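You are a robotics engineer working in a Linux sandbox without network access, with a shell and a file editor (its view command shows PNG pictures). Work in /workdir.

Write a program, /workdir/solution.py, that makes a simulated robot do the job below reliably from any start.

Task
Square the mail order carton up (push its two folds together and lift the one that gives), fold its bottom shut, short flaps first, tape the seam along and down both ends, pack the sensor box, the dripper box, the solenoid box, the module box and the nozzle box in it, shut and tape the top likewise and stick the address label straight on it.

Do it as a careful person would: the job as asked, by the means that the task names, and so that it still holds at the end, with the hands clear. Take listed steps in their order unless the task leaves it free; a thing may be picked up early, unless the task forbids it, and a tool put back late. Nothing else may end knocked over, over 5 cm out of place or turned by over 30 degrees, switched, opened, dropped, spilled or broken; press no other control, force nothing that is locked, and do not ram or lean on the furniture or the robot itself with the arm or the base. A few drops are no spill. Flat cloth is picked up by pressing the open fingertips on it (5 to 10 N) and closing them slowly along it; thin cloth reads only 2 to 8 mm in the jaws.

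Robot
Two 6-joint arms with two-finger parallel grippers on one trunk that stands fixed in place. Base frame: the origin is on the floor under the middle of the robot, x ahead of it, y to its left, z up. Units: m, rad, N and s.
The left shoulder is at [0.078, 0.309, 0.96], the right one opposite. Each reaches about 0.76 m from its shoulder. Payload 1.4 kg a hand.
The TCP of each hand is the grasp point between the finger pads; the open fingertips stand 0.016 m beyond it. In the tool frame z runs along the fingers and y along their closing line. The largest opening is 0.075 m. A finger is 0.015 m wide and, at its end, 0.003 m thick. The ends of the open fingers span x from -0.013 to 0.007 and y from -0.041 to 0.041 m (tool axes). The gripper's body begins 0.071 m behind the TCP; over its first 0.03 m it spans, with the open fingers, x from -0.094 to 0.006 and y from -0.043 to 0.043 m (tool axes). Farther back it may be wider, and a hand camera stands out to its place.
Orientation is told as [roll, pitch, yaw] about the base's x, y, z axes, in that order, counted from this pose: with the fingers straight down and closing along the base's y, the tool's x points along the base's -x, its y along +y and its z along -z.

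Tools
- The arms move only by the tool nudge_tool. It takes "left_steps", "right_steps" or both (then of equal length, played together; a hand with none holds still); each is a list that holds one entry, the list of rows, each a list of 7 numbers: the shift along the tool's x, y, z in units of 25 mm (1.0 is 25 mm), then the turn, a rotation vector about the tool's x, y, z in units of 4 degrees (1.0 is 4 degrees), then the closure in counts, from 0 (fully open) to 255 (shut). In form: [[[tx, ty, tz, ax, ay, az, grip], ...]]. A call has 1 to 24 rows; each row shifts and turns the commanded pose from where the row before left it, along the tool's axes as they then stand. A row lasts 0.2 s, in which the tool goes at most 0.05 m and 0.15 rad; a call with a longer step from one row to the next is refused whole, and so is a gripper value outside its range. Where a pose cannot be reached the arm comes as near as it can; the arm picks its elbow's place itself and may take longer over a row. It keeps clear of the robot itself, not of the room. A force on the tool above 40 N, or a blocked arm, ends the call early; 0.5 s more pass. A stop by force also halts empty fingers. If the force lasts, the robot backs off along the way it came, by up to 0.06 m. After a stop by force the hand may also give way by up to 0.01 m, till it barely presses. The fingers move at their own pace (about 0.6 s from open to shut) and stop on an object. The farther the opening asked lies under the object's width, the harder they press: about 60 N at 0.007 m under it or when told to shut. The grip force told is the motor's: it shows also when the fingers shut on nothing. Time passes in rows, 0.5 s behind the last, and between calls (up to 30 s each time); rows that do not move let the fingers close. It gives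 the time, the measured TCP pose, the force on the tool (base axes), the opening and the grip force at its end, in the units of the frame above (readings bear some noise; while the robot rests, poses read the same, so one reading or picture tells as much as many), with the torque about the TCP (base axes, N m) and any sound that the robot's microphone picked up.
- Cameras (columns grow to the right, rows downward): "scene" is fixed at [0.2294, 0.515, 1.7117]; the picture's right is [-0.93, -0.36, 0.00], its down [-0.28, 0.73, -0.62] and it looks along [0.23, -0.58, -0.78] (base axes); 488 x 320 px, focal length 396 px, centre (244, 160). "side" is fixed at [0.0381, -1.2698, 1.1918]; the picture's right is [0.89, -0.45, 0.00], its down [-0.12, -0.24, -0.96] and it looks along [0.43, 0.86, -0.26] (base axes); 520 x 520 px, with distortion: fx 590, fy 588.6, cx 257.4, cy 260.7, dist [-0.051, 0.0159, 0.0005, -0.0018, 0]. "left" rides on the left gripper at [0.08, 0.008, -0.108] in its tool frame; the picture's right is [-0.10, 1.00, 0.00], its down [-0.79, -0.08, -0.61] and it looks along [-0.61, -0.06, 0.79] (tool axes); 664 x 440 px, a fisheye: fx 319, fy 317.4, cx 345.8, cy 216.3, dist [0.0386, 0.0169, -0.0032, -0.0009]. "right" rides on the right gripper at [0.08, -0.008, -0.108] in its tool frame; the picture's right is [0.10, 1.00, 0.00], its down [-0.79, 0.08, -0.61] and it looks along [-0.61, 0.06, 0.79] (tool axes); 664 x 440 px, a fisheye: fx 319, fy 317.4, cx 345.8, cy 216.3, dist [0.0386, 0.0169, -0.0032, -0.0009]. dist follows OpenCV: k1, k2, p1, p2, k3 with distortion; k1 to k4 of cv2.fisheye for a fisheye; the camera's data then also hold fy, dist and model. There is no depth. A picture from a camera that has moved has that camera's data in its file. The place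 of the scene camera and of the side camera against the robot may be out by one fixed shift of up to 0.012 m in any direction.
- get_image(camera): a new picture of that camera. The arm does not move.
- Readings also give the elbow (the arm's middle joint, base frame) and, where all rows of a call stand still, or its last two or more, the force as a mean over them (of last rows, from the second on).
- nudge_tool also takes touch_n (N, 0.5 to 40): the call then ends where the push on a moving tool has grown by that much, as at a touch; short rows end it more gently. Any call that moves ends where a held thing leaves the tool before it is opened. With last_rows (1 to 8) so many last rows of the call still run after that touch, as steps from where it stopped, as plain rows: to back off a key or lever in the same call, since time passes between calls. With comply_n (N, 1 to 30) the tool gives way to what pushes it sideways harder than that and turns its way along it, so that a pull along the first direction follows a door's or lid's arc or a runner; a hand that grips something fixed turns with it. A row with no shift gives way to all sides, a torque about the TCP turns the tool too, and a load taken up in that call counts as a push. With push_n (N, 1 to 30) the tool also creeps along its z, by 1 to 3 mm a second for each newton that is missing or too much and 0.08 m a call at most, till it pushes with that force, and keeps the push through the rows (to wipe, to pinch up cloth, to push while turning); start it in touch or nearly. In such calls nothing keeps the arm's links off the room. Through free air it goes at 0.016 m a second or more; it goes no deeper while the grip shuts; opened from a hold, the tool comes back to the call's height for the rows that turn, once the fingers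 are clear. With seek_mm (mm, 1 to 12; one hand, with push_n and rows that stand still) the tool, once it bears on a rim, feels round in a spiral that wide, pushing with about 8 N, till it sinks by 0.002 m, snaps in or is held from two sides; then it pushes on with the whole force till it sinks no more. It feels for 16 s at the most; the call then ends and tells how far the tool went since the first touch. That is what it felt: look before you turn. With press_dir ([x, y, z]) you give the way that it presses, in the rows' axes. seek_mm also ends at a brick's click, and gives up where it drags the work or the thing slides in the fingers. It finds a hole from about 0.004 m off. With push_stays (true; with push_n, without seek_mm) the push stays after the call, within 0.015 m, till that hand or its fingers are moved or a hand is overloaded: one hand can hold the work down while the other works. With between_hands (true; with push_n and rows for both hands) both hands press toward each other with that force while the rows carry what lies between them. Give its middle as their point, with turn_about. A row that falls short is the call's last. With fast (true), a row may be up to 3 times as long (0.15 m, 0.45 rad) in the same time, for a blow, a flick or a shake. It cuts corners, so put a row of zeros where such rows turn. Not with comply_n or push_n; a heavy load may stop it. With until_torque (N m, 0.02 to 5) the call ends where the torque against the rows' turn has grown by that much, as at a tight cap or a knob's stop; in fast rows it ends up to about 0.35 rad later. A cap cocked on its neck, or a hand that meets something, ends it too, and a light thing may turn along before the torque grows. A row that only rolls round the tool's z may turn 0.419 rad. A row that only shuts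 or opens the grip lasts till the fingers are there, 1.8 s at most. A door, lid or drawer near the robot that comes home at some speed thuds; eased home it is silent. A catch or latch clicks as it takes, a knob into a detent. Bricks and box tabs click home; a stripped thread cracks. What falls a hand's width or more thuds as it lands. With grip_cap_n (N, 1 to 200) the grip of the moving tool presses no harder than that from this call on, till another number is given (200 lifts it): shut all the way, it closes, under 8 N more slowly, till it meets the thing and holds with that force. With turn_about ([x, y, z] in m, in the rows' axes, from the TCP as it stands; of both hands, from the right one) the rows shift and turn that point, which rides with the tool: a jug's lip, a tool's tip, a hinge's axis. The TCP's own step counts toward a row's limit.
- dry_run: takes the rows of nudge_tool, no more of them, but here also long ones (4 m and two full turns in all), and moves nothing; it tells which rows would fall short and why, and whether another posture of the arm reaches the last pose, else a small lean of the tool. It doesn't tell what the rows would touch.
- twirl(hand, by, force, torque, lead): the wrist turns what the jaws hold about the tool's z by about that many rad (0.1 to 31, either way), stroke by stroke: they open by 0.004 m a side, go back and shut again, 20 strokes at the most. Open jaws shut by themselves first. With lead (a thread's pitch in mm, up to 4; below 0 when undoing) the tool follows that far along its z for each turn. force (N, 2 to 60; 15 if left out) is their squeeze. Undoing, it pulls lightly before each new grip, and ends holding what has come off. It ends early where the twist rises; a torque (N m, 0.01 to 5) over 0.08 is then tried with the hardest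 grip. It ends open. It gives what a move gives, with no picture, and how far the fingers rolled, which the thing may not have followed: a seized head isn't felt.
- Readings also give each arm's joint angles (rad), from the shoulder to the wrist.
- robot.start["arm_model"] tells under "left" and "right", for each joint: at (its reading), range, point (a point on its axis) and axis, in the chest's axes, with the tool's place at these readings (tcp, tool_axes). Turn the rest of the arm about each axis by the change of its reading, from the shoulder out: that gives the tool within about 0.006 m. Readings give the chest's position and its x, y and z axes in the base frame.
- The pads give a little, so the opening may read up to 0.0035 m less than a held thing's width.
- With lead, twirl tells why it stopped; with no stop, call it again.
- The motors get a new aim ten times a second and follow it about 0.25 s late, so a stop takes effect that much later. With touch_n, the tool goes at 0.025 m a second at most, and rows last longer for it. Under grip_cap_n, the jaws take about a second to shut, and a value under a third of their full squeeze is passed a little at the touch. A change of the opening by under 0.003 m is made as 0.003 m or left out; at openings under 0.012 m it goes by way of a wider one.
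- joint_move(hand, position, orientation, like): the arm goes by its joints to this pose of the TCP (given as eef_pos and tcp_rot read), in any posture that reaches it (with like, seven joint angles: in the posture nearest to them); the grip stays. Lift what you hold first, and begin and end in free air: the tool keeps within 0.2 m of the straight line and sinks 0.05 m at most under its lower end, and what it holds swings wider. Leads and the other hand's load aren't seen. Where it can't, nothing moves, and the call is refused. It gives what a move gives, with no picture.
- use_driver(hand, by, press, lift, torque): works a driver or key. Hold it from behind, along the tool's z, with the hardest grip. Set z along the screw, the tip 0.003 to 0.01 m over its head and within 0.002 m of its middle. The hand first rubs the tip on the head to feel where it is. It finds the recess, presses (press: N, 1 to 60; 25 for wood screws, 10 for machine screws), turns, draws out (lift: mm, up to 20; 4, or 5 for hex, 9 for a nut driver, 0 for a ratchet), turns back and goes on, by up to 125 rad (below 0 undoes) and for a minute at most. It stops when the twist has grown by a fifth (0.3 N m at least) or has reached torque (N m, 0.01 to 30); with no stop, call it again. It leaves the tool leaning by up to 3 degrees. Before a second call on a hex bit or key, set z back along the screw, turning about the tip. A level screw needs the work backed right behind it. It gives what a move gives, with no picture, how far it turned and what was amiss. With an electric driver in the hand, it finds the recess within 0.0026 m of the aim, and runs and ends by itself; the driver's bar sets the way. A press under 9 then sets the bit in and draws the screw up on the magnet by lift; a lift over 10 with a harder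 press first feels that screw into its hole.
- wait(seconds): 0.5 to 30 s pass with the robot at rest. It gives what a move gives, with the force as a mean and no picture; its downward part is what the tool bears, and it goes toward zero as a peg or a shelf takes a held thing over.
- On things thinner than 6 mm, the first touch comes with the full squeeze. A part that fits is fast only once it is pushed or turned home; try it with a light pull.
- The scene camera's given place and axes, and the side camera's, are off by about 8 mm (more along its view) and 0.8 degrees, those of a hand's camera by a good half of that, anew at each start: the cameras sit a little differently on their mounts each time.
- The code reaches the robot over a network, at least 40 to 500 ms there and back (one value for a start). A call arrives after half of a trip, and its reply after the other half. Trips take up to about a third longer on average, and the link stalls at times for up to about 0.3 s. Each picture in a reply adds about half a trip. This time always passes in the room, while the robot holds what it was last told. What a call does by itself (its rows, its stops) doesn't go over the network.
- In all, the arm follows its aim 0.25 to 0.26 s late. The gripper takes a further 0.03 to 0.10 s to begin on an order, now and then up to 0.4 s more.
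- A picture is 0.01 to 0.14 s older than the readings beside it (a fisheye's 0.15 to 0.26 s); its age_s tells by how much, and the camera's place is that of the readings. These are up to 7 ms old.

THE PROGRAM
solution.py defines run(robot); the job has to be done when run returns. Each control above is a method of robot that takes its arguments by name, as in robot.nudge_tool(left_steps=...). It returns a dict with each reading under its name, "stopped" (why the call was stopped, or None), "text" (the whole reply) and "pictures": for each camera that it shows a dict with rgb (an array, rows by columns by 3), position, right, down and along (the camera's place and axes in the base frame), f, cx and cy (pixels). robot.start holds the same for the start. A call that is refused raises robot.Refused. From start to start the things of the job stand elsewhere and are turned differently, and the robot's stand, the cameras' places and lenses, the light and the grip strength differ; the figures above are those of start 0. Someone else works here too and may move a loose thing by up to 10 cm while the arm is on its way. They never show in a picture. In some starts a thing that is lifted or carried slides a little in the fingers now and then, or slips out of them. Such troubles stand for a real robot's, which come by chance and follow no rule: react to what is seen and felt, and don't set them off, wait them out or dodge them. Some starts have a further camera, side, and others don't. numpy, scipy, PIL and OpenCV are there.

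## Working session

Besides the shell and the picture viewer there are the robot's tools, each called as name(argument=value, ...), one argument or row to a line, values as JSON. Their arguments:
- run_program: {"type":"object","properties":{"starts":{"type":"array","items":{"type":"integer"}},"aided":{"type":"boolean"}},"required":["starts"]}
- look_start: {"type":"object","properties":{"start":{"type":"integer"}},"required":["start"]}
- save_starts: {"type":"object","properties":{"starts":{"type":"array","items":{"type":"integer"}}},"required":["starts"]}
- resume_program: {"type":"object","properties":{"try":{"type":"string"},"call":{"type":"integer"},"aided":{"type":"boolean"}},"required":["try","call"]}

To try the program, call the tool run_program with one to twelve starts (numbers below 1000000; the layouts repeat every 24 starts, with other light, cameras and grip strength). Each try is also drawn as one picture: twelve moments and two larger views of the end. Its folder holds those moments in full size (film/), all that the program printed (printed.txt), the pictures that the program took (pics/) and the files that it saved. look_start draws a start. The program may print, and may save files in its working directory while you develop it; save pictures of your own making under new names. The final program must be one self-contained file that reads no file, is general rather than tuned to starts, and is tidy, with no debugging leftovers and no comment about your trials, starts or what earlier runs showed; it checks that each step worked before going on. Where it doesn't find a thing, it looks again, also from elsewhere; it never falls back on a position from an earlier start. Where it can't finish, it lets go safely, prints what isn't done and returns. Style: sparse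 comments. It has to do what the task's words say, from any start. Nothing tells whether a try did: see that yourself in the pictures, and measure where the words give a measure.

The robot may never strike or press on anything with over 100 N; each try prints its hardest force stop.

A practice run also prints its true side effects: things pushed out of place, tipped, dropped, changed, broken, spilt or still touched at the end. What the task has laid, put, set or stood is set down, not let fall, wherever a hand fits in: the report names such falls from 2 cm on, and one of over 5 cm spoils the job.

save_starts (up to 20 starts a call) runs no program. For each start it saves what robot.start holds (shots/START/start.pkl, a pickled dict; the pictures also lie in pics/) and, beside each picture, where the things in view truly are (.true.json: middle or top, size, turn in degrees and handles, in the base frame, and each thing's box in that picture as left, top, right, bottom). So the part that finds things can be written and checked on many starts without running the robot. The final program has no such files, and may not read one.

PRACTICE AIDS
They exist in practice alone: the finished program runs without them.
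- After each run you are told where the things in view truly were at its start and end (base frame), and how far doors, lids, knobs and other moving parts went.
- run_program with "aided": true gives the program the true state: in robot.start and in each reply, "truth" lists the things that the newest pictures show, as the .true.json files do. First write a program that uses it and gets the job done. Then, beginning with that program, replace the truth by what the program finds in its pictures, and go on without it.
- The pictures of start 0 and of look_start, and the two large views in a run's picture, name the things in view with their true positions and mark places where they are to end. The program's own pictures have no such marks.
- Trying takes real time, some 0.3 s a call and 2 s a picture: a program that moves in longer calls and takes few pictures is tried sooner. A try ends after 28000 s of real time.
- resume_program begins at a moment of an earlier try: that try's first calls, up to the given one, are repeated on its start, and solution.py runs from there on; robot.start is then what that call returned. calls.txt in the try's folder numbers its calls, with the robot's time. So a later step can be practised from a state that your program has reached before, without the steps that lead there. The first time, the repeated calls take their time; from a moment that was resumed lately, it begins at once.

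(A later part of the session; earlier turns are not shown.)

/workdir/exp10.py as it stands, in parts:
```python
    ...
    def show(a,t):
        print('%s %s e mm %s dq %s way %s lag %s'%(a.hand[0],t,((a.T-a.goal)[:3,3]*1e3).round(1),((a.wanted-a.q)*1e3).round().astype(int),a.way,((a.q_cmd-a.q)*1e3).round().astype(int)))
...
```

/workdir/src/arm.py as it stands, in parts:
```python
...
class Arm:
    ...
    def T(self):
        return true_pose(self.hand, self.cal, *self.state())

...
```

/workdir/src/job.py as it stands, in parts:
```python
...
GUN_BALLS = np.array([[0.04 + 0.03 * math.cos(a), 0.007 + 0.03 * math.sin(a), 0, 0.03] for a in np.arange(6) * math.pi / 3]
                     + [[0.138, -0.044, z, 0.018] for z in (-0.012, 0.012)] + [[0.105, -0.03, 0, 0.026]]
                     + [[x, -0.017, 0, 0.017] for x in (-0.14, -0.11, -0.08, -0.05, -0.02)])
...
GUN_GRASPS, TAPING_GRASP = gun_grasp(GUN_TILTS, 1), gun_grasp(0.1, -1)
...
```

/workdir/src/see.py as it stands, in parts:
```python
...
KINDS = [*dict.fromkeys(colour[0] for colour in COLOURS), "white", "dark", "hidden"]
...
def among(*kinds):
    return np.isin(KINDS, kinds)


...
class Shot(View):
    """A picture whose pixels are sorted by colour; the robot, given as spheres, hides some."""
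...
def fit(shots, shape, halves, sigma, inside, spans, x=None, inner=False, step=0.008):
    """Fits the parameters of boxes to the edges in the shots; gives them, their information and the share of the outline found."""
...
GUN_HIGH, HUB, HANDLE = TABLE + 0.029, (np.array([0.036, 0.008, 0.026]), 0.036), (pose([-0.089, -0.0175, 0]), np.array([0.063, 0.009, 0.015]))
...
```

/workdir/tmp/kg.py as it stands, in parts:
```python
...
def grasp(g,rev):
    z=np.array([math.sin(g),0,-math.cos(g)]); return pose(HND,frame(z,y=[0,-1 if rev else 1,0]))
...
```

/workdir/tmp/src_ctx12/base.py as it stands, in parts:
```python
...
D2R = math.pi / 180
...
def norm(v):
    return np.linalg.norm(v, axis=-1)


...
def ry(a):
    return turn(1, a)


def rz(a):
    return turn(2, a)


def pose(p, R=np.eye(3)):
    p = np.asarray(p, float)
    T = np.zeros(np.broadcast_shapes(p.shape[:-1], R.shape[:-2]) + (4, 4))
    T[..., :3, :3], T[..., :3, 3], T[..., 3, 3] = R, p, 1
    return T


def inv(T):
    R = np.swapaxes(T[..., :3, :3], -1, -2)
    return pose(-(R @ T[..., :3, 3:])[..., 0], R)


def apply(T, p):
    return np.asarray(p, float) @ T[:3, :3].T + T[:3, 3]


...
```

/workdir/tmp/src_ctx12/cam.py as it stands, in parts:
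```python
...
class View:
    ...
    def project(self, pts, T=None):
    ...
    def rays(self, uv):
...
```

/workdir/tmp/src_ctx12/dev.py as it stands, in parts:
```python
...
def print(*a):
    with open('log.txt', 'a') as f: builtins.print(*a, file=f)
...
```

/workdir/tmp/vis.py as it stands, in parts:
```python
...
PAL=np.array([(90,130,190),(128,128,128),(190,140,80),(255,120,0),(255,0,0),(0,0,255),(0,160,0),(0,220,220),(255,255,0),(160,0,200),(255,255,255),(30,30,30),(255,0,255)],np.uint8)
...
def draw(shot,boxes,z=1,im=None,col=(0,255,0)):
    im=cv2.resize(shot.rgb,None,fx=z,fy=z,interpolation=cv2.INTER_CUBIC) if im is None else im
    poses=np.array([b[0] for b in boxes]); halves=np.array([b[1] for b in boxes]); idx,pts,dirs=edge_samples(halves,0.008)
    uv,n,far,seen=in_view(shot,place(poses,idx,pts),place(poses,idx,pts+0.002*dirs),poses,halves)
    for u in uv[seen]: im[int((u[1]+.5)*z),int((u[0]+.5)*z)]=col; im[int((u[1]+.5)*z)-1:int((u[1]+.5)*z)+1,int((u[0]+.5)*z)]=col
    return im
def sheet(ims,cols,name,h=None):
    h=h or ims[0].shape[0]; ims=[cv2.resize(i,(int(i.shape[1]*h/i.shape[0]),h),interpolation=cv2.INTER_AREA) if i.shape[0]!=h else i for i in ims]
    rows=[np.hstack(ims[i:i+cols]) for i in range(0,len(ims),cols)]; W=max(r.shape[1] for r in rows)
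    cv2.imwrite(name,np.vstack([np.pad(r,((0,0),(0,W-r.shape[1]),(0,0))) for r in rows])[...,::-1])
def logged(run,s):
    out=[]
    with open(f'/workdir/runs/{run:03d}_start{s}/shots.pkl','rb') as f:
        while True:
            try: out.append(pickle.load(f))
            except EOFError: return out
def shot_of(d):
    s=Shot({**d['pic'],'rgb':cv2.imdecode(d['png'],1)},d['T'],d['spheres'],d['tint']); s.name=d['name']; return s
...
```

```bash
cd /workdir && sed -n 1,352p src/see.py
```

```text
# ---------------------------------------------------------------- finding things in pictures
# colours as log(R/G) and log(B/G), counted from the table's
COLOURS = [("table", 0, 0), ("grey", 0.13, -0.12), ("card", 0.33, -0.41), ("tape", 0.52, -0.7), ("red", 0.9, -0.13), ("red", 0.55, -0.13),
           ("blue", -0.3, 0.4), ("green", -0.5, -0.42), ("green", -0.2, -0.3), ("teal", -0.5, -0.09), ("yellow", 0.33, -0.95),
           ("yellow", 0.22, -0.6), ("purple", 0.33, 0.48)]
KINDS = [*dict.fromkeys(colour[0] for colour in COLOURS), "white", "dark", "hidden"]
KIND_OF = np.array([KINDS.index(colour[0]) for colour in COLOURS], np.uint8)[
    norm(grid(*[np.arange(-80, 80) / 50] * 2).T[:, None] - [colour[1:] for colour in COLOURS]).argmin(1)].reshape(160, 160)
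TABLE_SPOTS = grid(np.linspace(0.38, 0.8, 30), np.linspace(-0.75, 0.35, 70), (TABLE,)).T


def worth(rest=-0.25, **given):
    """What a point of a model gains by falling on each kind of pixel."""
    return np.array([{"table": -1, "dark": 0, "hidden": 0, **given}.get(kind, rest) for kind in KINDS], np.float32)


def among(*kinds):
    return np.isin(KINDS, kinds)


def table_colour(tone):
    """The table's colour in a picture that shows much of the carton too: the two lie a known step apart."""
    cells = tone[::3, ::3].reshape(-1, 3)
    counts = cv2.GaussianBlur(np.histogram2d(*cells[cells[:, 2] > 4.2, :2].T, 80, [[-0.8, 0.8]] * 2)[0], (0, 0), 1)
    both = counts * np.roll(counts, (-16, 20), (0, 1))
    return np.r_[np.array(divmod(both.argmax(), 80)) * 0.02 - 0.79, 5.0]


class Shot(View):
    """A picture whose pixels are sorted by colour; the robot, given as spheres, hides some."""

    def __init__(self, pic, T, spheres, tint=None):
        super().__init__(pic)
        self.T = T
        logs = np.log(cv2.GaussianBlur(self.rgb.astype(np.float32), (0, 0), 0.7) + 8)
        tone = logs @ np.array([[1, 0, 1 / 3], [-1, -1, 1 / 3], [0, 1, 1 / 3]], np.float32)
        uv = self.project(TABLE_SPOTS)
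        table = self.sample(tone, uv[np.all((uv > 0) & (uv < self.size - 1), 1)])[0]
        self.tint = table_colour(tone) if tint is None else tint
        like = table[(norm(table[:, :2] - self.tint[:2]) < 0.05) & (table[:, 2] > 4.2)]
        if len(like) > 40:
            self.tint = np.median(like, 0)
        self.tone = tone - self.tint.astype(np.float32)
        u, v, light = cv2.split(self.tone)
        self.kind = KIND_OF[tuple(np.clip(c * 50 + 80.5, 0, 159).astype(np.int16) for c in (u, v))]
        self.kind[(self.kind == 1) & (light > 0.08) | (self.kind < 2) & (logs[..., 0] > 5.49)] = KINDS.index("white")
        self.kind[(self.kind < 2) & (light < -0.6)] = KINDS.index("dark")
        self.kind[cv2.morphologyEx((self.kind == 0).astype(np.uint8), cv2.MORPH_TOPHAT, np.ones((5, 5))) > 0] = KINDS.index("grey")
        near = np.zeros_like(self.kind)
        for level, swell in ((1, 1.9), (2, 1.1)):
            for centre, p, radius in zip(self.project(spheres[0]), apply(inv(T), spheres[0]), spheres[1]):
                if p[2] > 0.3 * norm(p) and norm(p) > radius + 0.03:
                    cv2.circle(near, centre.astype(int).tolist(), int(self.f[0] * (swell * radius / norm(p) + 0.012 * (3 - level))), level, -1)
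        self.kind[near + (self.kind == KINDS.index("dark")) > 1] = KINDS.index("hidden")
        self.kind[[0, -1]] = self.kind[:, [0, -1]] = KINDS.index("hidden")

    def kinds(self, uv):
        at = np.clip(uv + 0.5, 0, self.size - 1).astype(np.int32)
        return self.kind[at[..., 1], at[..., 0]]

    def edges(self, uv, normal, span, inside, rim):
        """Looks along normals for an edge of a thing of the inside colours: gives its offset, its strength, and if it could show."""
        t = np.arange(-math.ceil(span.max()) - 3, math.ceil(span.max()) + 4.0)
        line = uv[:, None] + normal[:, None] * t[:, None]
        aside = normal[:, None, ::-1] * [1.0, -1.0]
        tone = sum(self.sample(self.tone, line + k * aside) for k in (-1.2, 0, 1.2)) / 3
        step = norm((tone[:, 3:-1] - tone[:, 1:-3]) * [1.5, 1.5, 1])
        before, here, after = step[:, :-2], step[:, 1:-1], step[:, 2:]
        kind, t = self.kinds(line), t[3:-3]
        blind = among("hidden", *["dark"] * (not inside[KINDS.index("white")]))[kind]
        inner, outer = inside[kind[:, :-6]] | inside[kind[:, 1:-5]], inside[kind[:, 6:]] & inside[kind[:, 5:-1]]
        fits = np.where(rim[:, None], inner & ~outer & ~blind[:, 6:], (inner | outer) & (kind[:, 3:-3] != len(KINDS) - 1))
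        strength = np.minimum(here / 0.3, 1) * (fits & (here >= before) & (here >= after) & (np.abs(t) <= span[:, None]))
        rows, k = np.arange(len(uv)), np.argmax(strength / (1 + (t / span[:, None]) ** 2), 1)
        a, b, c = before[rows, k], here[rows, k], after[rows, k]
        middle = len(t) // 2
        return t[k] + 0.5 * (a - c) / np.minimum(a - 2 * b + c, -1e-6), strength[rows, k], ~blind[:, middle:middle + 7:6].any(1)


def hit_depth(origin, dirs, poses, halves):
    """Distance along each ray to the nearest box (inf where it misses all)."""
    o = ((origin - poses[:, None, :3, 3]) @ poses[:, :3, :3])[:, 0].T[..., None]
    per = 1 / (np.moveaxis(poses[:, :3, :3], 2, 0) @ dirs.T + 1e-12)
    middle, half = -o * per, np.abs(halves.T[..., None] * per)
    near, far = (middle - half).max(0), (middle + half).min(0)
    return np.where((near <= far) & (far > 0), near, np.inf).min(0)


def edge_samples(halves, step):
    """Points along the boxes' edges: box index, place and direction in the box's frame."""
    parts = []
    for (box, half), a in itertools.product(enumerate(halves), range(3)):
        if half[a] > 0.005:
            n = max(2, int(2 * half[a] / step))
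            pts = np.roll(grid((np.arange(n) + 0.5) / n * 2 - 1, (-1, 1), (-1, 1)).T, a, 1) * half
            parts.append((np.full(len(pts), box), pts, np.tile(np.eye(3)[a], (len(pts), 1))))
    return [np.concatenate(part) for part in zip(*parts)]


def place(poses, idx, pts):
    T = np.take(poses[..., :3, :], idx, -3)
    return T[..., 0] * pts[:, :1] + T[..., 1] * pts[:, 1:2] + T[..., 2] * pts[:, 2:] + T[..., 3]


def in_view(shot, points, ahead, poses, halves):
    """Pixels, picture normals and distances of edge points, and which of them the boxes leave in view."""
    uv = shot.project(points)
    along = shot.project(ahead) - uv
    rays, far = unit(points - shot.T[:3, 3]), norm(points - shot.T[:3, 3])
    seen = np.all((uv > 4) & (uv < shot.size - 5), 1) & (norm(along) * far > 0.25 * shot.f[0] * norm(ahead - points))
    seen &= hit_depth(shot.T[:3, 3], rays, poses, halves) > far - 0.002
    return uv, unit(along[:, ::-1] * [1, -1] + 1e-9), far, seen


def scan(shots, points, gains, make, axes, count=1):
    """Searches a grid for poses at which the points fall well on their colours; gives the best few with their scores."""
    gains = np.broadcast_to(gains, (len(points), len(KINDS)))

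    def score(X):
        T = make(X)
        P = points @ np.swapaxes(T[:, :3, :3], 1, 2) + T[:, None, :3, 3]
        return sum(gains[np.arange(len(points)), shot.kinds(shot.project(P))].mean(1) for shot in shots)

    cells, step = grid(*axes).T, np.array([axis[1] - axis[0] for axis in axes])
    moves, scores, found = grid(*[(-1, 0, 1)] * len(axes)).T * step, score(cells), []
    for _ in range(count):
        X = cells[np.argsort(-scores)[:12]]
        for level in (2, 4):
            X = np.unique((X[:, None] + moves / level).reshape(-1, len(axes)), axis=0)
            rated = score(X)
            X = X[np.argsort(-rated)[:12]]
        found.append((X[0], rated.max()))
        scores[np.all(np.abs(cells - X[0]) < 2.1 * step, 1)] = -np.inf
    return found


def fit(shots, shape, halves, sigma, inside, spans, x=None, inner=False, step=0.008):
    """Fits the parameters of boxes to the edges in the shots; gives them, their information and the share of the outline found."""
    idx, pts, dirs = edge_samples(halves, step)
    prior = np.diag(np.asarray(sigma, float) ** -2)
    x = np.zeros(len(sigma)) if x is None else x
    for span in spans:
        poses = np.array([shape(x + 1e-4 * e) for e in np.eye(len(x) + 1, len(x), -1)])
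        points, ahead = place(poses, idx, pts), place(poses[0], idx, pts + 0.002 * dirs)
        rows = []
        for shot in shots:
            uv, normal, far, seen = in_view(shot, points[0], ahead, poses[0], halves)
            k = np.flatnonzero(seen)
            if len(k) > 3:
                rays = shot.rays(uv[k] + normal[k] * np.array([0.1, 2.5, -0.1, -2.5])[:, None, None]).reshape(-1, 3)
                plus, minus = np.isfinite(hit_depth(shot.T[:3, 3], rays, poses[0], halves)).reshape(2, 2, -1).any(1)
                normal[k[plus]] *= -1
                k, rim = k[inner | (plus != minus)], (plus != minus)[inner | (plus != minus)]
            if len(k) > 3:
                reach = np.maximum(span * shot.f[0] / far[k], 2.5)
                slopes = ((shot.project(points[1:, k]) - uv[k]) * normal[k]).sum(-1).T / 1e-4
                rows.append((slopes, reach, rim, *shot.edges(uv[k], normal[k], reach, inside, rim)))
        if not rows:
            return x, prior, 0.0
        J, reach, rim, offset, strength, open_view = (np.concatenate(column) for column in zip(*rows))
        dx = np.zeros(len(x))
        for share in (0.6, 0.4, 0.25, 0.25):
            scale = np.maximum(share * reach, 0.8)
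            weight = strength * np.where(rim, 1, 0.4) / (scale ** 2 + (offset - J @ dx) ** 2) / (1 + ((offset - J @ dx) / scale) ** 2 / 4)
            info = (J.T * weight) @ J / 4 + prior
            dx = np.linalg.solve(info, J.T @ (weight * offset) / 4 - prior @ x)
        x = x + dx
    found = (strength > 0.3) & (np.abs(offset - J @ dx) < 0.6 * reach)
    return x, info, (found & rim & open_view).sum() / ((rim & open_view).sum() + 6)


def planar(x):
    x = np.asarray(x, float)
    return pose(x[..., :3] * [1, 1, 0], rz(x[..., 2]))


def face_points(poses, halves, count):
    """Points strewn over the boxes' faces, the more the nearer to an edge."""
    rng = np.random.default_rng(1)
    areas = (np.prod(halves, -1, keepdims=True) / halves).ravel()
    box, axis = np.divmod(np.searchsorted(np.cumsum(areas) / areas.sum(), (np.arange(count) + 0.5) / count), 3)
    pts = np.sin(rng.uniform(-1.3, 1.3, (count, 3)))
    pts[np.arange(count), axis] = np.where(axis == 2, 1, np.sign(pts[np.arange(count), axis]))
    return place(np.asarray(poses), box, pts * np.asarray(halves)[box])


# ---------------------------------------------------------------- the things on the table
BOXES = {"sensor": ("blue", (0.085, 0.05, 0.04)), "dripper": ("green", (0.075, 0.048, 0.035)), "solenoid": ("red", (0.065, 0.045, 0.04)),
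         "module": ("teal", (0.06, 0.042, 0.032)), "nozzle": ("yellow", (0.06, 0.04, 0.03))}
CARD_COLOURS, ON_CARD = among("card", "tape"), worth(-0.7, card=0.4, tape=0)
LABEL, LABEL_HIGH = np.array([0.057, 0.038]), TABLE + 0.075
FEEDER = pose([0.026, 0, -0.0375]), np.array([0.059, 0.06, 0.0375])
GUN_HIGH, HUB, HANDLE = TABLE + 0.029, (np.array([0.036, 0.008, 0.026]), 0.036), (pose([-0.089, -0.0175, 0]), np.array([0.063, 0.009, 0.015]))
BOARD = pose([0, 0, 0], ry(-60 * D2R)) @ pose([0.15, 0, 0]), np.array([0.152, 0.212, 0.001])


def around(centre, reach, step):
    return centre + np.arange(-math.ceil(reach / step), math.ceil(reach / step) + 1) * step


def surest(finds):
    return max(finds, key=lambda found: found[-1])


def find(shots, parts, colours, points, gains, high, axes, guess, spans=(0.008, 0.004, 0.003)):
    """Finds a thing that stands on the table: its pose, its half sizes and how sure that is.

    Away from where it is expected, a find counts only as far as one picture shows the whole thing from near by.
    """
    poses, halves = (np.array(column) for column in zip(*parts))

    def settled(T):
        x, _, share = fit(shots, lambda x: T @ planar(x) @ poses, halves, (0.008, 0.008, 0.15), among(*colours), spans, step=0.005)
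        T = T @ planar(x)
        if guess is not None and np.all(np.array(apart(T, guess)) < [0.015, 0.15]):
            return T, halves[0], 1.2 * share
        sight = max(np.mean(shot.kinds(shot.project(apply(T, points))) != KINDS.index("hidden"))
                    * min(1, shot.f[0] / norm(T[:3, 3] - shot.T[:3, 3]) / 600) ** 0.5 for shot in shots)
        return T, halves[0], share * min(1, sight / 0.85) ** 2

    starts = [pose(high * EZ) @ planar(x) for x, _ in scan(shots, points, gains, lambda X: pose(high * EZ) @ planar(X), axes, 4)]
    return surest(settled(T) for T in starts + ([] if guess is None or abs(guess[2, 3] - high) > 0.001 else [guess]))


def area(centre, reach, step):
    return [around(c, r, step) for c, r in zip(centre, np.broadcast_to(reach, 2))]


def find_box(shots, name, centre, reach, guess=None, floor=TABLE):
    """Finds a box by its colour, on its bottom or, failing that, on a side or an end."""
    colour, size = BOXES[name]
    lump = face_points([np.eye(4)], [0.4 * np.array(size)], 33)
    spot, amount = scan(shots, lump, worth(0, table=0, **{colour: 1}), lambda X: pose(np.c_[X, np.full(len(X), floor + 0.02)]),
                        area(centre, reach, 0.015))[0]
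    gains, finds = worth(-0.4, white=0.35, grey=0.2, **{colour: 0.5}), []
    for order in ((0, 1, 2), (0, 2, 1), (1, 2, 0)):
        half = np.take(size, order) / 2
        T, _, share = find(shots, [(np.eye(4), half)], (colour, "white"), face_points([np.eye(4)], [half], 100), gains, floor + half[2],
                           [*area(spot, 0.04, 0.008), np.arange(12) * math.pi / 12], guess, (0.012, 0.007, 0.004, 0.003))
        finds.append((T, half, share * (amount > 0.08) - 0.1 * bool(finds)))
        if share > 0.75:
            break
    return surest(finds)


def find_gun(shots, centre, reach, guess=None):
    middle, radius = HUB
    ring = rz(np.arange(12) * math.pi / 6)[..., 0]
    hub = [(pose(middle, rz(k * math.pi / 6)), radius * np.array([0.975, 0.26, 0.03])) for k in range(6)]
    red = np.vstack([middle + 0.8 * radius * ring, face_points(*zip(HANDLE), 30)])
    gains = np.array([worth(red=1)] * len(red) + [worth(tape=1, card=0.7)] * len(ring))
    return find(shots, [HANDLE, *hub], ("red",), np.vstack([red, middle + 0.047 * ring]), gains, GUN_HIGH,
                [*area(centre, reach, 0.02), around(0, 3, 0.2)], guess)


def find_feeder(shots, centre, reach, guess=None):
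    half = np.r_[LABEL, 0.0002]
    sheet, sides = face_points([np.eye(4)], [half], 50), face_points(*zip(FEEDER), 90)
    sides = sides[(sides[:, 2] < -0.04) & (sides[:, 0] > 0)]
    gains = np.array([worth(white=0.6, grey=0.3, dark=-0.3)] * len(sheet) + [worth(-0.5, dark=0.6, table=-0.7)] * len(sides))
    return find(shots, [(np.eye(4), half)], ("white",), np.vstack([sheet, sides]), gains, LABEL_HIGH,
                [*area(centre, reach, 0.02), around(0, 1.2, 0.2)], guess)


def find_board(shots, centre, reach, guess=None):
    points = face_points(*zip(BOARD), 120)
    return find(shots, [BOARD], ("white",), points, worth(white=1, grey=0), TABLE,
                [*area(centre, reach, 0.03), around(0, 0.6, 0.15)], guess, (0.02, 0.01, 0.006))


def find_thing(shots, name, *where):
    if name in BOXES:
        return find_box(shots, name, *where)
    return {"gun": find_gun, "feeder": find_feeder, "board": find_board}[name](shots, *where)


def find_edge(shots, points, way, places):
    """Where the table begins, going one way from these points."""
    probe = np.vstack([points + off * way for off in (0.005, 0.015, 0.025, -0.005, -0.015, -0.025)])
    gains = np.repeat([worth(0, table=1), worth(0, table=-1)], len(probe) // 2, 0)
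    return scan(shots, probe, gains, lambda X: pose(X * way), [places])[0][0][0]


def altered(carton, x):
    """The carton shifted, turned and sheared by the first four of x, and its upper flaps bent by the rest."""
    M, flaps = pose(carton.middle[:3, 3]), carton.flaps.copy()
    flaps[carton.upper, :len(x) - 4] += x[4:]
    carton = carton.but(shear=carton.shear + x[3], flaps=flaps)
    return carton.but(T=M @ planar(x) @ inv(M) @ carton.T)


def flap_evidence(shots, carton, wall, angles):
    """How well the pictures bear out each of these angles of an upper flap."""
    end, (poses, halves) = carton.upper, carton.plates()
    k, out = 4 + 4 * end + wall, 2 * end - 1
    hinge = poses[wall] @ pose(out * halves[wall, 0] * EX)
    frames, wide = hinge @ pose(np.zeros(3), ry(-out * angles)), halves[k, 1]
    free, sides = grid((FLAP,), np.linspace(-0.92, 0.92, 18) * wide, (0,)).T, grid(np.linspace(0.03, FLAP, 7), (-wide, wide), (0,)).T
    local, dirs = np.vstack([free, sides]) * [out, 1, 1], np.repeat([EY, EX], [len(free), len(sides)], 0)
    points, ahead, inner = ((p @ np.swapaxes(frames[:, :3, :3], 1, 2) + frames[:, None, :3, 3]).reshape(-1, 3)
                            for p in (local, local + 0.002 * dirs, local * [0.93, 0.93, 1]))
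    total = np.zeros(len(points))
    for shot in shots:
        uv, normal, far, seen = in_view(shot, points, ahead, np.delete(poses, k, 0), np.delete(halves, k, 0))
        if seen.any():
            span = np.maximum(0.003 * shot.f[0] / far[seen], 1.5)
            _, strength, open_view = shot.edges(uv[seen], normal[seen], span, CARD_COLOURS, np.zeros(seen.sum(), bool))
            total[seen] += (np.sqrt(strength) - 0.45) * open_view + 0.7 * np.minimum(ON_CARD[shot.kinds(shot.project(inner[seen]))], 0)
    return total.reshape(len(angles), -1).mean(1)


def find_carton(shots, guess, reach, turn, bent=True):
    """The carton near where and how it is expected, and the share of its outline found."""
    halves = guess.plates()[1]
    springy = bent and not guess.stands and not guess.taped and guess.shear > FLAT
    open_top = guess.stands and guess.taped <= guess.upper
    sigma = [0.015, 0.015, 0.1, 0.2 if springy else 1e-4 if guess.shear == FLAT else 0.04]

    def scanned(carton):
        M = pose(carton.middle[:3, 3])
        points = face_points(inv(M) @ carton.plates()[0], halves, 240)
        x, score = scan(shots, points, ON_CARD, lambda X: M @ planar(X), [*area((0, 0), reach, 0.024), around(0, turn, 0.14)])[0]
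        return altered(carton, np.r_[x, 0]), score

    def fitted(carton, sigma, spans, inner=False):
        x, _, share = fit(shots, lambda x: altered(carton, x).plates()[0], halves, sigma, CARD_COLOURS, spans, inner=inner)
        return altered(carton, x), share

    shears = np.unique(np.maximum(guess.shear + np.array([0, -0.3, 0.3, -0.6, -0.9, -1.2, -3] if springy else [0]), FLAT))
    starts = guess, surest(scanned(guess.but(shear=shear)) for shear in shears)[0]
    carton = surest(fitted(start, sigma, (0.016, 0.008, 0.005)) for start in starts)[0]
    if open_top and bent:
        angles = np.arange(-21, 142, 3) * D2R
        for wall in (0, 2, 1, 3) * 2:
            doubt = np.minimum(((angles - guess.flaps[guess.upper, wall]) / 0.6) ** 2, 1)
            carton = carton.folded(carton.upper, (wall,), angles[np.argmax(flap_evidence(shots, carton, wall, angles) - 0.15 * doubt)])
    carton, share = fitted(carton, sigma + [0.05] * 4 * open_top, (0.008, 0.004, 0.003), carton.stands)
    return carton.but(shear=FLAT) if carton.shear < 0.12 else carton, share


def tape_contrast(shot, S, along, up, normal):
    """How much the seam's band differs from the card beside it on a patch of the shut carton; 0 where that isn't in view."""
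    x, z, y = grid(along, up, (-0.042, -0.035, -0.01, 0, 0.01, 0.035, 0.042))
    points, band = apply(S, np.c_[x, y, z]), np.abs(y) < 0.02
    uv = shot.project(points)
    seen = ~among("dark", "hidden")[shot.kinds(uv)] & (unit(shot.T[:3, 3] - points) @ S[:3, :3] @ normal > 0.15)
    if min((seen & band).sum(), (seen & ~band).sum()) < 6:
        return 0.0
    tone = shot.sample(shot.tone, uv)[0]
    return norm(np.median(tone[seen & band], 0) - np.median(tone[seen & ~band], 0))
```

```bash
cd /workdir && cat > tmp/g1.py <<'E'
from vis import *
from builtins import print
L=logged(74,21); ims=[]
for d in L:
    if d['n'] in (434,438):
        s=shot_of(d); ims+= [s.rgb, PAL[s.kind]]
sheet(ims,2,'/workdir/tmp/o.png')
for st in range(12,24):
    for d in logged(66,st):
        if d['tag']=='mid tape':
            for t in d['truth'] or []:
                if 'gun' in t['name']: print(st,d['n'],t['tilt'],t['yaw'],t['centre'],t['handles'])
E
cd tmp && python3 g1.py
```

```text
12 450 91 -33.0 [0.51, -0.171, 1.089] [[0.481, -0.151, 1.177]]
12 818 89 -35.0 [0.512, -0.165, 1.004] [[0.485, -0.147, 1.094]]
14 468 89 -40.0 [0.526, -0.174, 1.089] [[0.499, -0.153, 1.178]]
14 889 89 -42.0 [0.509, -0.171, 1.005] [[0.483, -0.151, 1.094]]
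15 409 90 -33.0 [0.506, -0.179, 1.088] [[0.479, -0.161, 1.178]]
15 895 89 -40.0 [0.507, -0.171, 1.003] [[0.483, -0.154, 1.094]]
17 486 89 -40.0 [0.523, -0.177, 1.088] [[0.498, -0.158, 1.178]]
17 874 89 -41.0 [0.526, -0.168, 1.003] [[0.503, -0.151, 1.094]]
19 524 90 -36.0 [0.515, -0.169, 1.088] [[0.491, -0.151, 1.178]]
20 418 89 -43.0 [0.502, -0.184, 1.088] [[0.478, -0.164, 1.178]]
21 438 96 -2.0 [0.522, -0.172, 1.089] [[0.489, -0.161, 1.178]]
21 511 93 -69.0 [0.581, -0.256, 1.089] [[0.573, -0.223, 1.178]]
23 426 90 -38.0 [0.516, -0.181, 1.088] [[0.49, -0.162, 1.178]]
```

View /workdir/tmp/o.png

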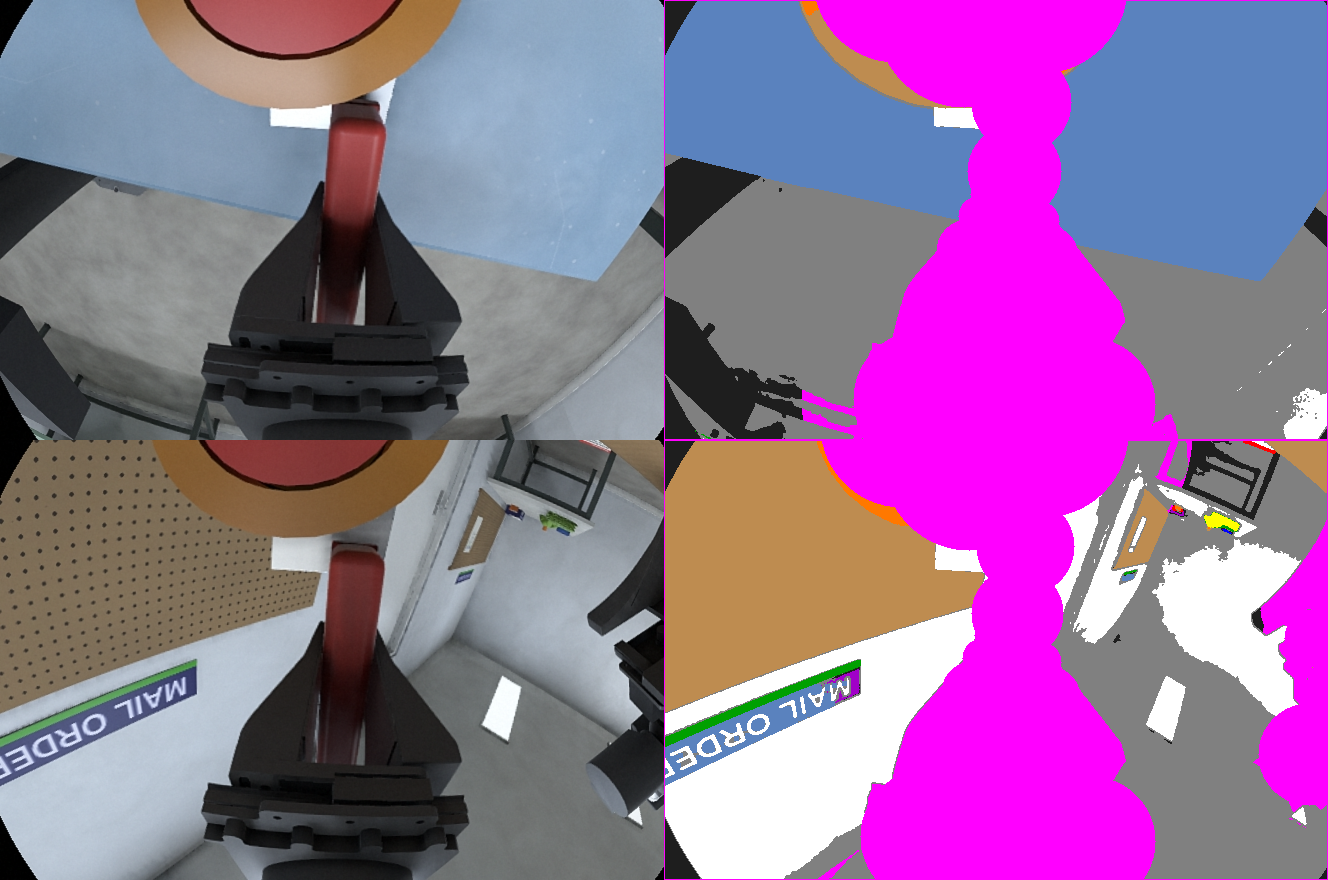

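```bash
cd /workdir && cat tmp/col.py | head -30; cat > tmp/g2.py <<'E'
from vis import *
from builtins import print
def parts():
    middle, radius = HUB
    return [HANDLE]+[(pose(middle, rz(k * math.pi / 6)), radius * np.array([0.975, 0.26, 0.03])) for k in range(6)]
def inhand(d,sigma,show=None):
    sph=d['spheres']; T=d['tools']['right']
    gun=T@inv(d['grasp']); balls=apply(gun,GUN_BALLS[:,:3])
    keep=norm(sph[0][:,None]-balls).min(1)>0.006
    n=len(GUN_BALLS); keep=np.ones(len(sph[1]),bool); keep[-11-n:-11]=False
    s=Shot({**d['pic'],'rgb':cv2.imdecode(d['png'],1)},d['T'],(sph[0][keep],sph[1][keep]),d['tint'])
    poses,halves=(np.array(c) for c in zip(*parts()))
    shape=lambda x: T@pose(x[:3],ry(x[3]))@inv(d['grasp'])@poses
    x,info,share=fit([s],shape,halves,sigma,among('red'),(0.012,0.008,0.004,0.002,0.0015),step=0.002)
    if show is not None: show.append(draw(s,list(zip(shape(x),halves)))[:260,130:530]); show.append(PAL[s.kind][:260,130:530])
    return x,np.sqrt(np.diag(np.linalg.inv(info))),share
ims=[]
for d in logged(74,21):
    if d['name']=='right' and d['holds'][1]=='gun':
        for sig in ((0.008,0.002,0.003,0.1),(0.008,0.002,0.02,0.2)):
            x,s,share=inhand(d,sig,ims if sig[2]<0.01 and d['n'] in (434,438) else None); print(d['n'],(x[:3]*1e3).round(1),(x[3]/D2R).round(1),(s[:3]*1e3).round(1),(s[3]/D2R).round(1),round(share,2))
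for st in range(12,24):
    for d in logged(66,st):
        if d['name']=='right' and d['holds'][1]=='gun' and np.allclose(d['grasp'],TAPING_GRASP):
            x,s,share=inhand(d,(0.008,0.002,0.003,0.1)); t=[t['tilt'] for t in d['truth'] if 'gun' in t['name']]
            print(st,d['n'],(x[:3]*1e3).round(1),(x[3]/D2R).round(1),round(share,2),t,round(math.acos((d['tools']['right']@inv(d['grasp']))[2,2])/D2R,1))
sheet(ims,2,'/workdir/tmp/o.png')
E
cd tmp && python3 g2.py
```

```text
import pickle,json,sys
sys.path.insert(0,'/workdir')
from solution import *
def truth(s):
    T={}
    for cam in ('scene','side','left','right'):
        for t in json.load(open(f'shots/{s}/pics/000_{cam}.true.json'))['things']: T[t['name'].replace('mail order ','')]=t
    return T
def true_carton(T):
    if 'carton' in T: c=T['carton']; return pose([*c['centre'][:2],TABLE+CARD/2],rz((c['yaw']+90)*D2R))
    t=T.get('carton front bottom flap'); a=t['axis']; R=rz(math.atan2(a[1],a[0])-math.pi/2)
    return pose([*(np.array(t['pivot'])+HIGH_LONG*R[:,0])[:2],TABLE+CARD/2],R)
def chroma(rgb):
    L=np.log(rgb.astype(np.float32)+8); return np.stack([L[...,0]-L[...,1],L[...,2]-L[...,1],L.mean(-1)],-1)
if __name__=='__main__':
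  D={}
  for s in range(24):
    st=pickle.load(open(f'shots/{s}/start.pkl','rb')); T=truth(s); row=[]
    for cam in ('scene','side','right','left'):
        v=View(st['pictures'][cam]); C=chroma(cv2.GaussianBlur(v.rgb,(0,0),0.7))
        P=true_carton(T)
        a=v.sample(C,v.project(apply(P,grid(np.linspace(-.1,.1,15),np.linspace(-.25,.1,15),(0,)).T)))
        b=v.sample(C,v.project(grid(np.linspace(.4,.8,25),np.linspace(-.7,.3,50),(.74,)).T))
        a=a[a[:,0]-a[:,1]>0.2]; b=b[b[:,0]-b[:,1]<-0.1]
        tb=np.median(b,0); D.setdefault('table',[]).append(tb)
        if len(a)>20: D.setdefault('carton',[]).append(np.median(a,0)-tb)
        for t in json.load(open(f'shots/{s}/pics/000_{cam}.true.json'))['things']:
            if 'box' in t and (t['name'].endswith('box') or 'label' in t['name']):
                l,tp,r,bt=t['box']; c=(C[max(tp,0):bt,max(l,0):r]-tb).reshape(-1,3)
                sat=norm(c[:,:2]-[0.12,-0.09])
420 [ 3.1 -1.2 -3.1] 6.3 [0.5 0.2 1.5] 0.8 0.65
420 [ 4.4 -1.7 -5.5] 9.2 [0.5 0.1 1.4] 0.8 0.67
425 [ 3.9 -1.8 -4.7] 7.8 [0.5 0.1 1.4] 0.9 0.7
425 [ 2.4 -0.7 -0.8] 6.2 [0.6 0.3 1.6] 0.8 0.45
434 [ 4.4 -1.6 -2.9] 8.0 [0.5 0.2 1.5] 0.8 0.66
434 [ 4.5 -1.8 -5.6] 8.7 [0.5 0.1 1.4] 0.8 0.68
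438 [ 4.1 -1.7 -2.9] 3.7 [0.4 0.2 1.3] 0.7 0.75
438 [ 4.4 -1.8 -4.3] 3.9 [0.4 0.1 1.4] 0.7 0.74
448 [ 3.8 -3.  -0.5] 3.9 [0.4 0.2 1.3] 0.5 0.63
448 [ 3.8 -3.  -0.8] 3.9 [0.4 0.2 1.4] 0.6 0.62
12 428 [10.9 -1.4 -3.7] 4.7 0.7 [2] 1.1
12 798 [ 5.3 -1.  -4.2] 1.0 0.82 [1] 0.7
14 446 [0.4 0.3 0.1] 2.6 0.64 [0] 0.7
14 868 [0.7 0.3 0.9] 0.1 0.53 [1] 1.1
15 389 [ 5.  -1.  -3.7] 8.6 0.76 [1] 1.0
15 875 [ 2.9 -1.1 -2.6] 8.1 0.76 [0] 0.3
16 439 [ 7.1 -1.7  0.2] 2.1 0.47 [1] 0.7
17 463 [ 6.7 -1.5 -3.2] 9.5 0.7 [1] 0.5
17 851 [ 4.  -1.4 -1.9] 8.6 0.6 [1] 0.4
19 503 [ 5.2 -0.8 -1.9] 8.7 0.65 [1] 0.2
20 396 [ 7.  -1.1 -2.1] 9.2 0.77 [1] 0.7
21 419 [ 2.6 -0.2 -1.4] 4.9 0.48 [2] 1.4
21 488 [ 5.1 -1.7 -2.6] 7.4 0.65 [1] 0.7
23 403 [ 6.5 -1.  -3.2] 10.2 0.68 [1] 1.2
```

View /workdir/tmp/o.png

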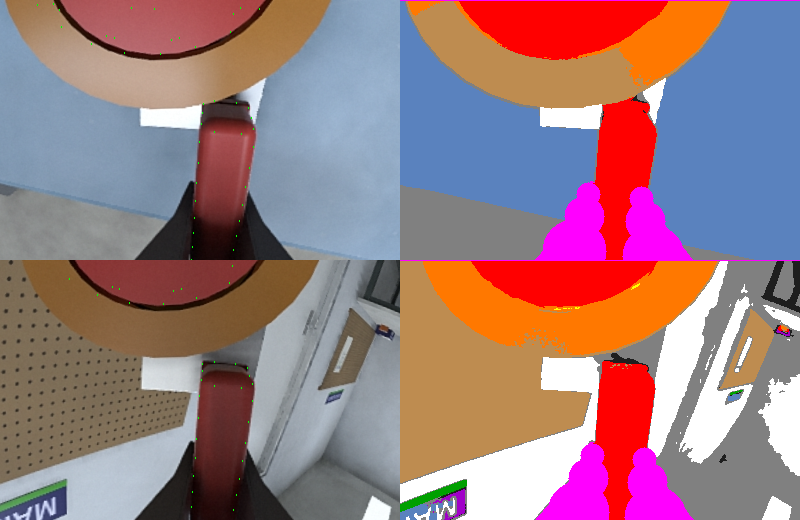

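```bash
cd /workdir && cat src/cam.py | sed -n 1,52p; sed -n 1,30p src/base.py; cat > tmp/g3.py <<'E'
from vis import *
from builtins import print
from scipy.optimize import least_squares
def shot_free(d):
    sph=d['spheres']; n=len(GUN_BALLS); keep=np.ones(len(sph[1]),bool); keep[-11-n:-11]=False
    return Shot({**d['pic'],'rgb':cv2.imdecode(d['png'],1)},d['T'],(sph[0][keep],sph[1][keep]),d['tint'])
def rim(s):
    rows=(s.kind[2:]==KINDS.index('red')).argmin(0); columns=np.flatnonzero(rows>3)
    return s.rays(np.c_[columns,rows[columns]+1.5])@s.T[:3,:3]
def solve(d,grasp,sigma,radius=0.036):
    s=shot_free(d); rays=rim(s); mount=inv(d['tools']['right'])@s.T
    def mis(x):
        C=grasp@pose(x[:3],ry(x[3]))@mount; r=rays@C[:3,:3].T
        p=C[:2,3]+r[:,:2]*((HUB[0][2]-C[2,3])/r[:,2:])
        return np.r_[(norm(p-HUB[0][:2])-radius)/0.001, x/np.array(sigma)]
    o=least_squares(mis,np.zeros(4),loss='soft_l1',f_scale=0.4,x_scale=sigma); x=o.x
    return grasp@pose(x[:3],ry(x[3])),x,np.median(np.abs(o.fun[:-4])),len(rays)
for rad in (0.036,0.038):
  g=None
  for d in logged(74,21):
    if d['name']=='right' and d['holds'][1]=='gun':
        G,x,e,n=solve(d,d['grasp'] if g is None else g,(0.01,0.01,0.01,1e-4) if g is None else (0.005,0.002,1e-4,0.2),rad); g=G if g is None else g
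        print(d['n'],(x[:3]*1e3).round(1),(x[3]/D2R).round(1),round(e,2),n)
  for st in range(12,24):
    for d in logged(66,st):
        if d['name']=='right' and d['holds'][1]=='gun' and np.allclose(d['grasp'],TAPING_GRASP):
            G,x,e,n=solve(d,d['grasp'],(0.01,0.01,0.01,1e-4),rad); t=[t for t in d['truth'] if 'gun' in t['name']][0]
            est=(d['tools']['right']@inv(G))[:3,3]; print(st,d['n'],(x[:3]*1e3).round(1),round(e,2),n,'world err',((est-t['centre'])*1e3).round(), 'before',(((d['tools']['right']@inv(d['grasp']))[:3,3]-t['centre'])*1e3).round())
E
cd tmp && python3 g3.py
```

```text
# ---------------------------------------------------------------- cameras
class View:
    """One picture with its camera model; T is the camera's pose (x right, y down, z along)."""

    def __init__(self, pic):
        self.rgb = pic["rgb"]
        self.size = np.array(self.rgb.shape[1::-1])
        self.f = np.array([pic["f"], pic.get("fy", pic["f"])], float)
        self.c = np.array([pic["cx"], pic["cy"]], float)
        self.model = pic.get("model")
        self.dist = np.array(pic.get("dist", [0] * 5), float)
        u, _, vt = np.linalg.svd(np.array([pic["right"], pic["down"], pic["along"]], float).T)
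        self.T = pose(pic["position"], u @ vt)

    def _bend(self, th):
        k, t2 = self.dist, th * th
        return th * (1 + t2 * (k[0] + t2 * (k[1] + t2 * (k[2] + t2 * k[3]))))

    def project(self, pts, T=None):
        T = self.T if T is None else T
        p = (np.asarray(pts, float) - T[:3, 3]) @ T[:3, :3]
        if self.model == "fisheye":
            r = np.hypot(p[..., 0], p[..., 1]) + 1e-12
            xy = p[..., :2] * (self._bend(np.minimum(np.arctan2(r, p[..., 2]), 1.7)) / r)[..., None]
        else:
            xy = p[..., :2] / np.maximum(p[..., 2:], 1e-3)
            r2 = np.minimum((xy ** 2).sum(-1, keepdims=True), 2.0)
            xy = xy * (1 + r2 * (self.dist[0] + r2 * self.dist[1]))
        return xy * self.f + self.c

    def rays(self, uv):
        xy = (np.asarray(uv, float) - self.c) / self.f
        if self.model == "fisheye":
            rd = np.linalg.norm(xy, axis=-1, keepdims=True) + 1e-12
            th = rd.copy()
            for _ in range(8):
                th = th * rd / self._bend(th)
            d = np.concatenate([xy / rd * np.sin(th), np.cos(th)], -1)
        else:
            und = xy
            for _ in range(5):
                r2 = (und ** 2).sum(-1, keepdims=True)
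                und = xy / (1 + r2 * (self.dist[0] + r2 * self.dist[1]))
            d = np.concatenate([und, np.ones_like(und[..., :1])], -1)
            d /= np.linalg.norm(d, axis=-1, keepdims=True)
        return d @ self.T[:3, :3].T

    def sample(self, img, uv):
        uv = np.asarray(uv, np.float32).reshape(-1, uv.shape[-2], 2) if uv.size else np.zeros((1, 1, 2), np.float32)
        return cv2.remap(img, uv[..., 0], uv[..., 1], cv2.INTER_LINEAR, borderMode=cv2.BORDER_REPLICATE)
import collections
import itertools
import math

import cv2
import numpy as np
from scipy.optimize import least_squares
from scipy.spatial.transform import Rotation as Rot

D2R = math.pi / 180
EX, EY, EZ = np.eye(3)
DOWN = np.diag([-1.0, 1.0, -1.0])


class Failed(Exception):
    pass


def norm(v):
    return np.linalg.norm(v, axis=-1)


def unit(v):
    v = np.asarray(v, float)
    return v / norm(v)[..., None]


def rotv(v):
    return cv2.Rodrigues(np.asarray(v, float))[0]

420 [ 3.5  2.1 -6.5] 0.0 0.32 205
425 [-0.1  0.1  0. ] 0.0 0.35 206
434 [-0.3  0.3  0. ] 0.1 0.33 205
438 [-8.6 -2.3  0. ] -7.9 0.36 185
448 [-2.8  3.9  0. ] 1.7 0.14 182
12 428 [0. 0. 0.] nan 0 world err [-3. -5.  2.] before [-3. -5.  2.]
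12 798 [ 1.1 -0.1  5.7] 0.11 72 world err [ 6. -4.  9.] before [ 7. -4.  3.]
14 446 [0.3 1.4 8. ] 0.1 136 world err [2. 2. 6.] before [ 4.  1. -2.]
14 868 [0.2 2.9 4.1] 0.12 129 world err [ 1.  4. -0.] before [ 3.  1. -5.]
15 389 [0. 0. 0.] nan 0 world err [ 6. -5. -3.] before [ 6. -5. -3.]
15 875 [1.7 0.5 4.4] 0.08 82 world err [ 6. -4.  4.] before [ 8. -5.  0.]
16 439 [-3.   3.8  0.6] 0.04 11 world err [-3.  5.  1.] before [-5.  1. -0.]
17 463 [-2.   1.4  5.9] 0.16 137 world err [-11.  -0.   7.] before [-12.  -2.   1.]
17 851 [0.4 1.4 5.2] 0.15 170 world err [-12.  -2.   5.] before [-11.  -3.  -0.]
19 503 [-0.3  2.1 -1.7] 0.12 174 world err [-6. -3.  2.] before [-6. -5.  4.]
20 396 [-2.2  1.8  3.9] 0.1 144 world err [4. 3. 4.] before [3. 1. 0.]
21 419 [ 1.5  1.8 -1.7] 0.24 208 world err [-1.  3. -3.] before [ 1.  2. -1.]
21 488 [ 1.5  1.8 -5.5] 0.29 198 world err [ 1.  5. -2.] before [2. 3. 3.]
23 403 [-2.2 -0.5  9. ] 0.07 82 world err [-2. -4.  9.] before [-4. -3. -0.]
420 [  2.6   3.  -12.5] 0.0 0.33 205
425 [-0.1  0.1  0. ] 0.0 0.37 206
434 [-0.3  0.4  0. ] 0.1 0.35 205
438 [-7.9 -2.3  0. ] -7.6 0.36 185
448 [-3.1  4.1 -0. ] 1.8 0.15 182
12 428 [0. 0. 0.] nan 0 world err [-3. -5.  2.] before [-3. -5.  2.]
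12 798 [-0.8  0.2  4.3] 0.1 72 world err [ 8. -3.  7.] before [ 7. -4.  3.]
14 446 [-1.5  2.1  4.1] 0.1 136 world err [4. 3. 2.] before [ 4.  1. -2.]
14 868 [-1.7  3.6  0.7] 0.12 129 world err [ 3.  5. -4.] before [ 3.  1. -5.]
15 389 [0. 0. 0.] nan 0 world err [ 6. -5. -3.] before [ 6. -5. -3.]
15 875 [-0.2  0.9  2.7] 0.08 82 world err [ 8. -4.  3.] before [ 8. -5.  0.]
16 439 [-5.   3.8  0.6] 0.04 11 world err [-1.  5.  1.] before [-5.  1. -0.]
17 463 [-3.8  2.2  1.9] 0.17 137 world err [-9.  1.  3.] before [-12.  -2.   1.]
17 851 [-1.2  2.3  0.7] 0.15 170 world err [-10.  -0.   0.] before [-11.  -3.  -0.]
19 503 [-1.8  3.3 -6.4] 0.12 174 world err [-4. -1. -2.] before [-6. -5.  4.]
20 396 [-3.9  2.8 -0.4] 0.11 144 world err [6. 5. 0.] before [3. 1. 0.]
21 419 [ 0.5  2.8 -7.5] 0.26 208 world err [ 1.  4. -8.] before [ 1.  2. -1.]
21 488 [  0.5   2.8 -11.4] 0.31 198 world err [ 2.  6. -8.] before [2. 3. 3.]
23 403 [-4.1  0.1  6.4] 0.06 82 world err [-0. -3.  7.] before [-4. -3. -0.]
numpy/_core/fromnumeric.py:3860: RuntimeWarning: Mean of empty slice.
  return _methods._mean(a, axis=axis, dtype=dtype,
numpy/_core/_methods.py:144: RuntimeWarning: invalid value encountered in scalar divide
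  ret = ret.dtype.type(ret / rcount)
```

```bash
cd /workdir && cat > tmp/g4.py <<'E'
from vis import *
from builtins import print
def shot_free(d):
    sph=d['spheres']; n=len(GUN_BALLS); keep=np.ones(len(sph[1]),bool); keep[-11-n:-11]=False
    return Shot({**d['pic'],'rgb':cv2.imdecode(d['png'],1)},d['T'],(sph[0][keep],sph[1][keep]),d['tint'])
ims=[]
for run,st in [(66,s) for s in range(12,24)]+[(74,21)]:
    for d in logged(run,st):
        if d['name']=='scene' and d['tag'] in ('mid tape','at wall','pressed'):
            s=shot_free(d); T=d['tools']['right']; t=[t for t in d['truth'] if 'gun' in t['name']][0]
            poses,halves=HANDLE[0][None],HANDLE[1][None]
            shape=lambda x: T@pose(x[:3],ry(x[3]))@inv(d['grasp'])@poses
            x,info,share=fit([s],shape,halves,(0.008,0.004,0.008,0.15),among('red'),(0.012,0.008,0.005),step=0.003)
            gun=T@inv(d['grasp']); v=np.array(t['centre'])-t['handles'][0]; true=math.atan2(v@gun[:3,2],v@gun[:3,0])/D2R
            print(st,d['n'],(x[:3]*1e3).round(1),(x[3]/D2R).round(1),'true',round(true,1),round(share,2),(np.sqrt(np.diag(np.linalg.inv(info)))[3]/D2R).round(1))
            u=s.project(gun[:3,3]).astype(int); z=3; im=draw(s,list(zip(shape(x),halves)),z); im=np.pad(im,((300,300),(300,300),(0,0)))
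            ims.append(im[u[1]*z+300-170:u[1]*z+300+130,u[0]*z+300-130:u[0]*z+300+130])
sheet(ims,5,'/workdir/tmp/o.png')
E
cd tmp && python3 g4.py
```

```text
12 450 [0. 0. 0.] 0.0 true -0.2 0.0 8.6
12 818 [0. 0. 0.] 0.0 true 0.6 0.0 8.6
14 468 [0. 0. 0.] 0.0 true 0.9 0.0 8.6
14 889 [0. 0. 0.] 0.0 true 0.4 0.0 8.6
15 409 [3.6 0.9 1.4] -0.5 true 0.4 0.73 1.9
15 895 [-2.5 -0.5  3.2] -1.4 true -0.2 0.85 1.3
17 486 [ 3.1 -2.1  2.8] -1.5 true 0.2 0.64 5.1
17 874 [-2.4 -2.   3.6] -2.9 true 0.4 0.54 4.4
19 524 [-0.5 -2.4  3.1] 4.3 true -0.2 0.73 6.8
20 418 [ 3.4 -0.9  2. ] 0.5 true 1.0 0.7 5.1
21 438 [ 1.5  1.1 -2.5] -3.7 true -6.2 0.7 5.9
21 511 [ 0.  -1.2  3.1] -3.6 true -2.7 0.8 1.3
23 426 [ 0.3 -0.8  2.9] -0.2 true -0.3 0.84 1.0
21 439 [-2.1  2.8 -0.1] 0.2 true -6.0 0.77 6.2
21 449 [-0.   5.4 -2.2] -3.2 true -6.2 0.77 6.1
```

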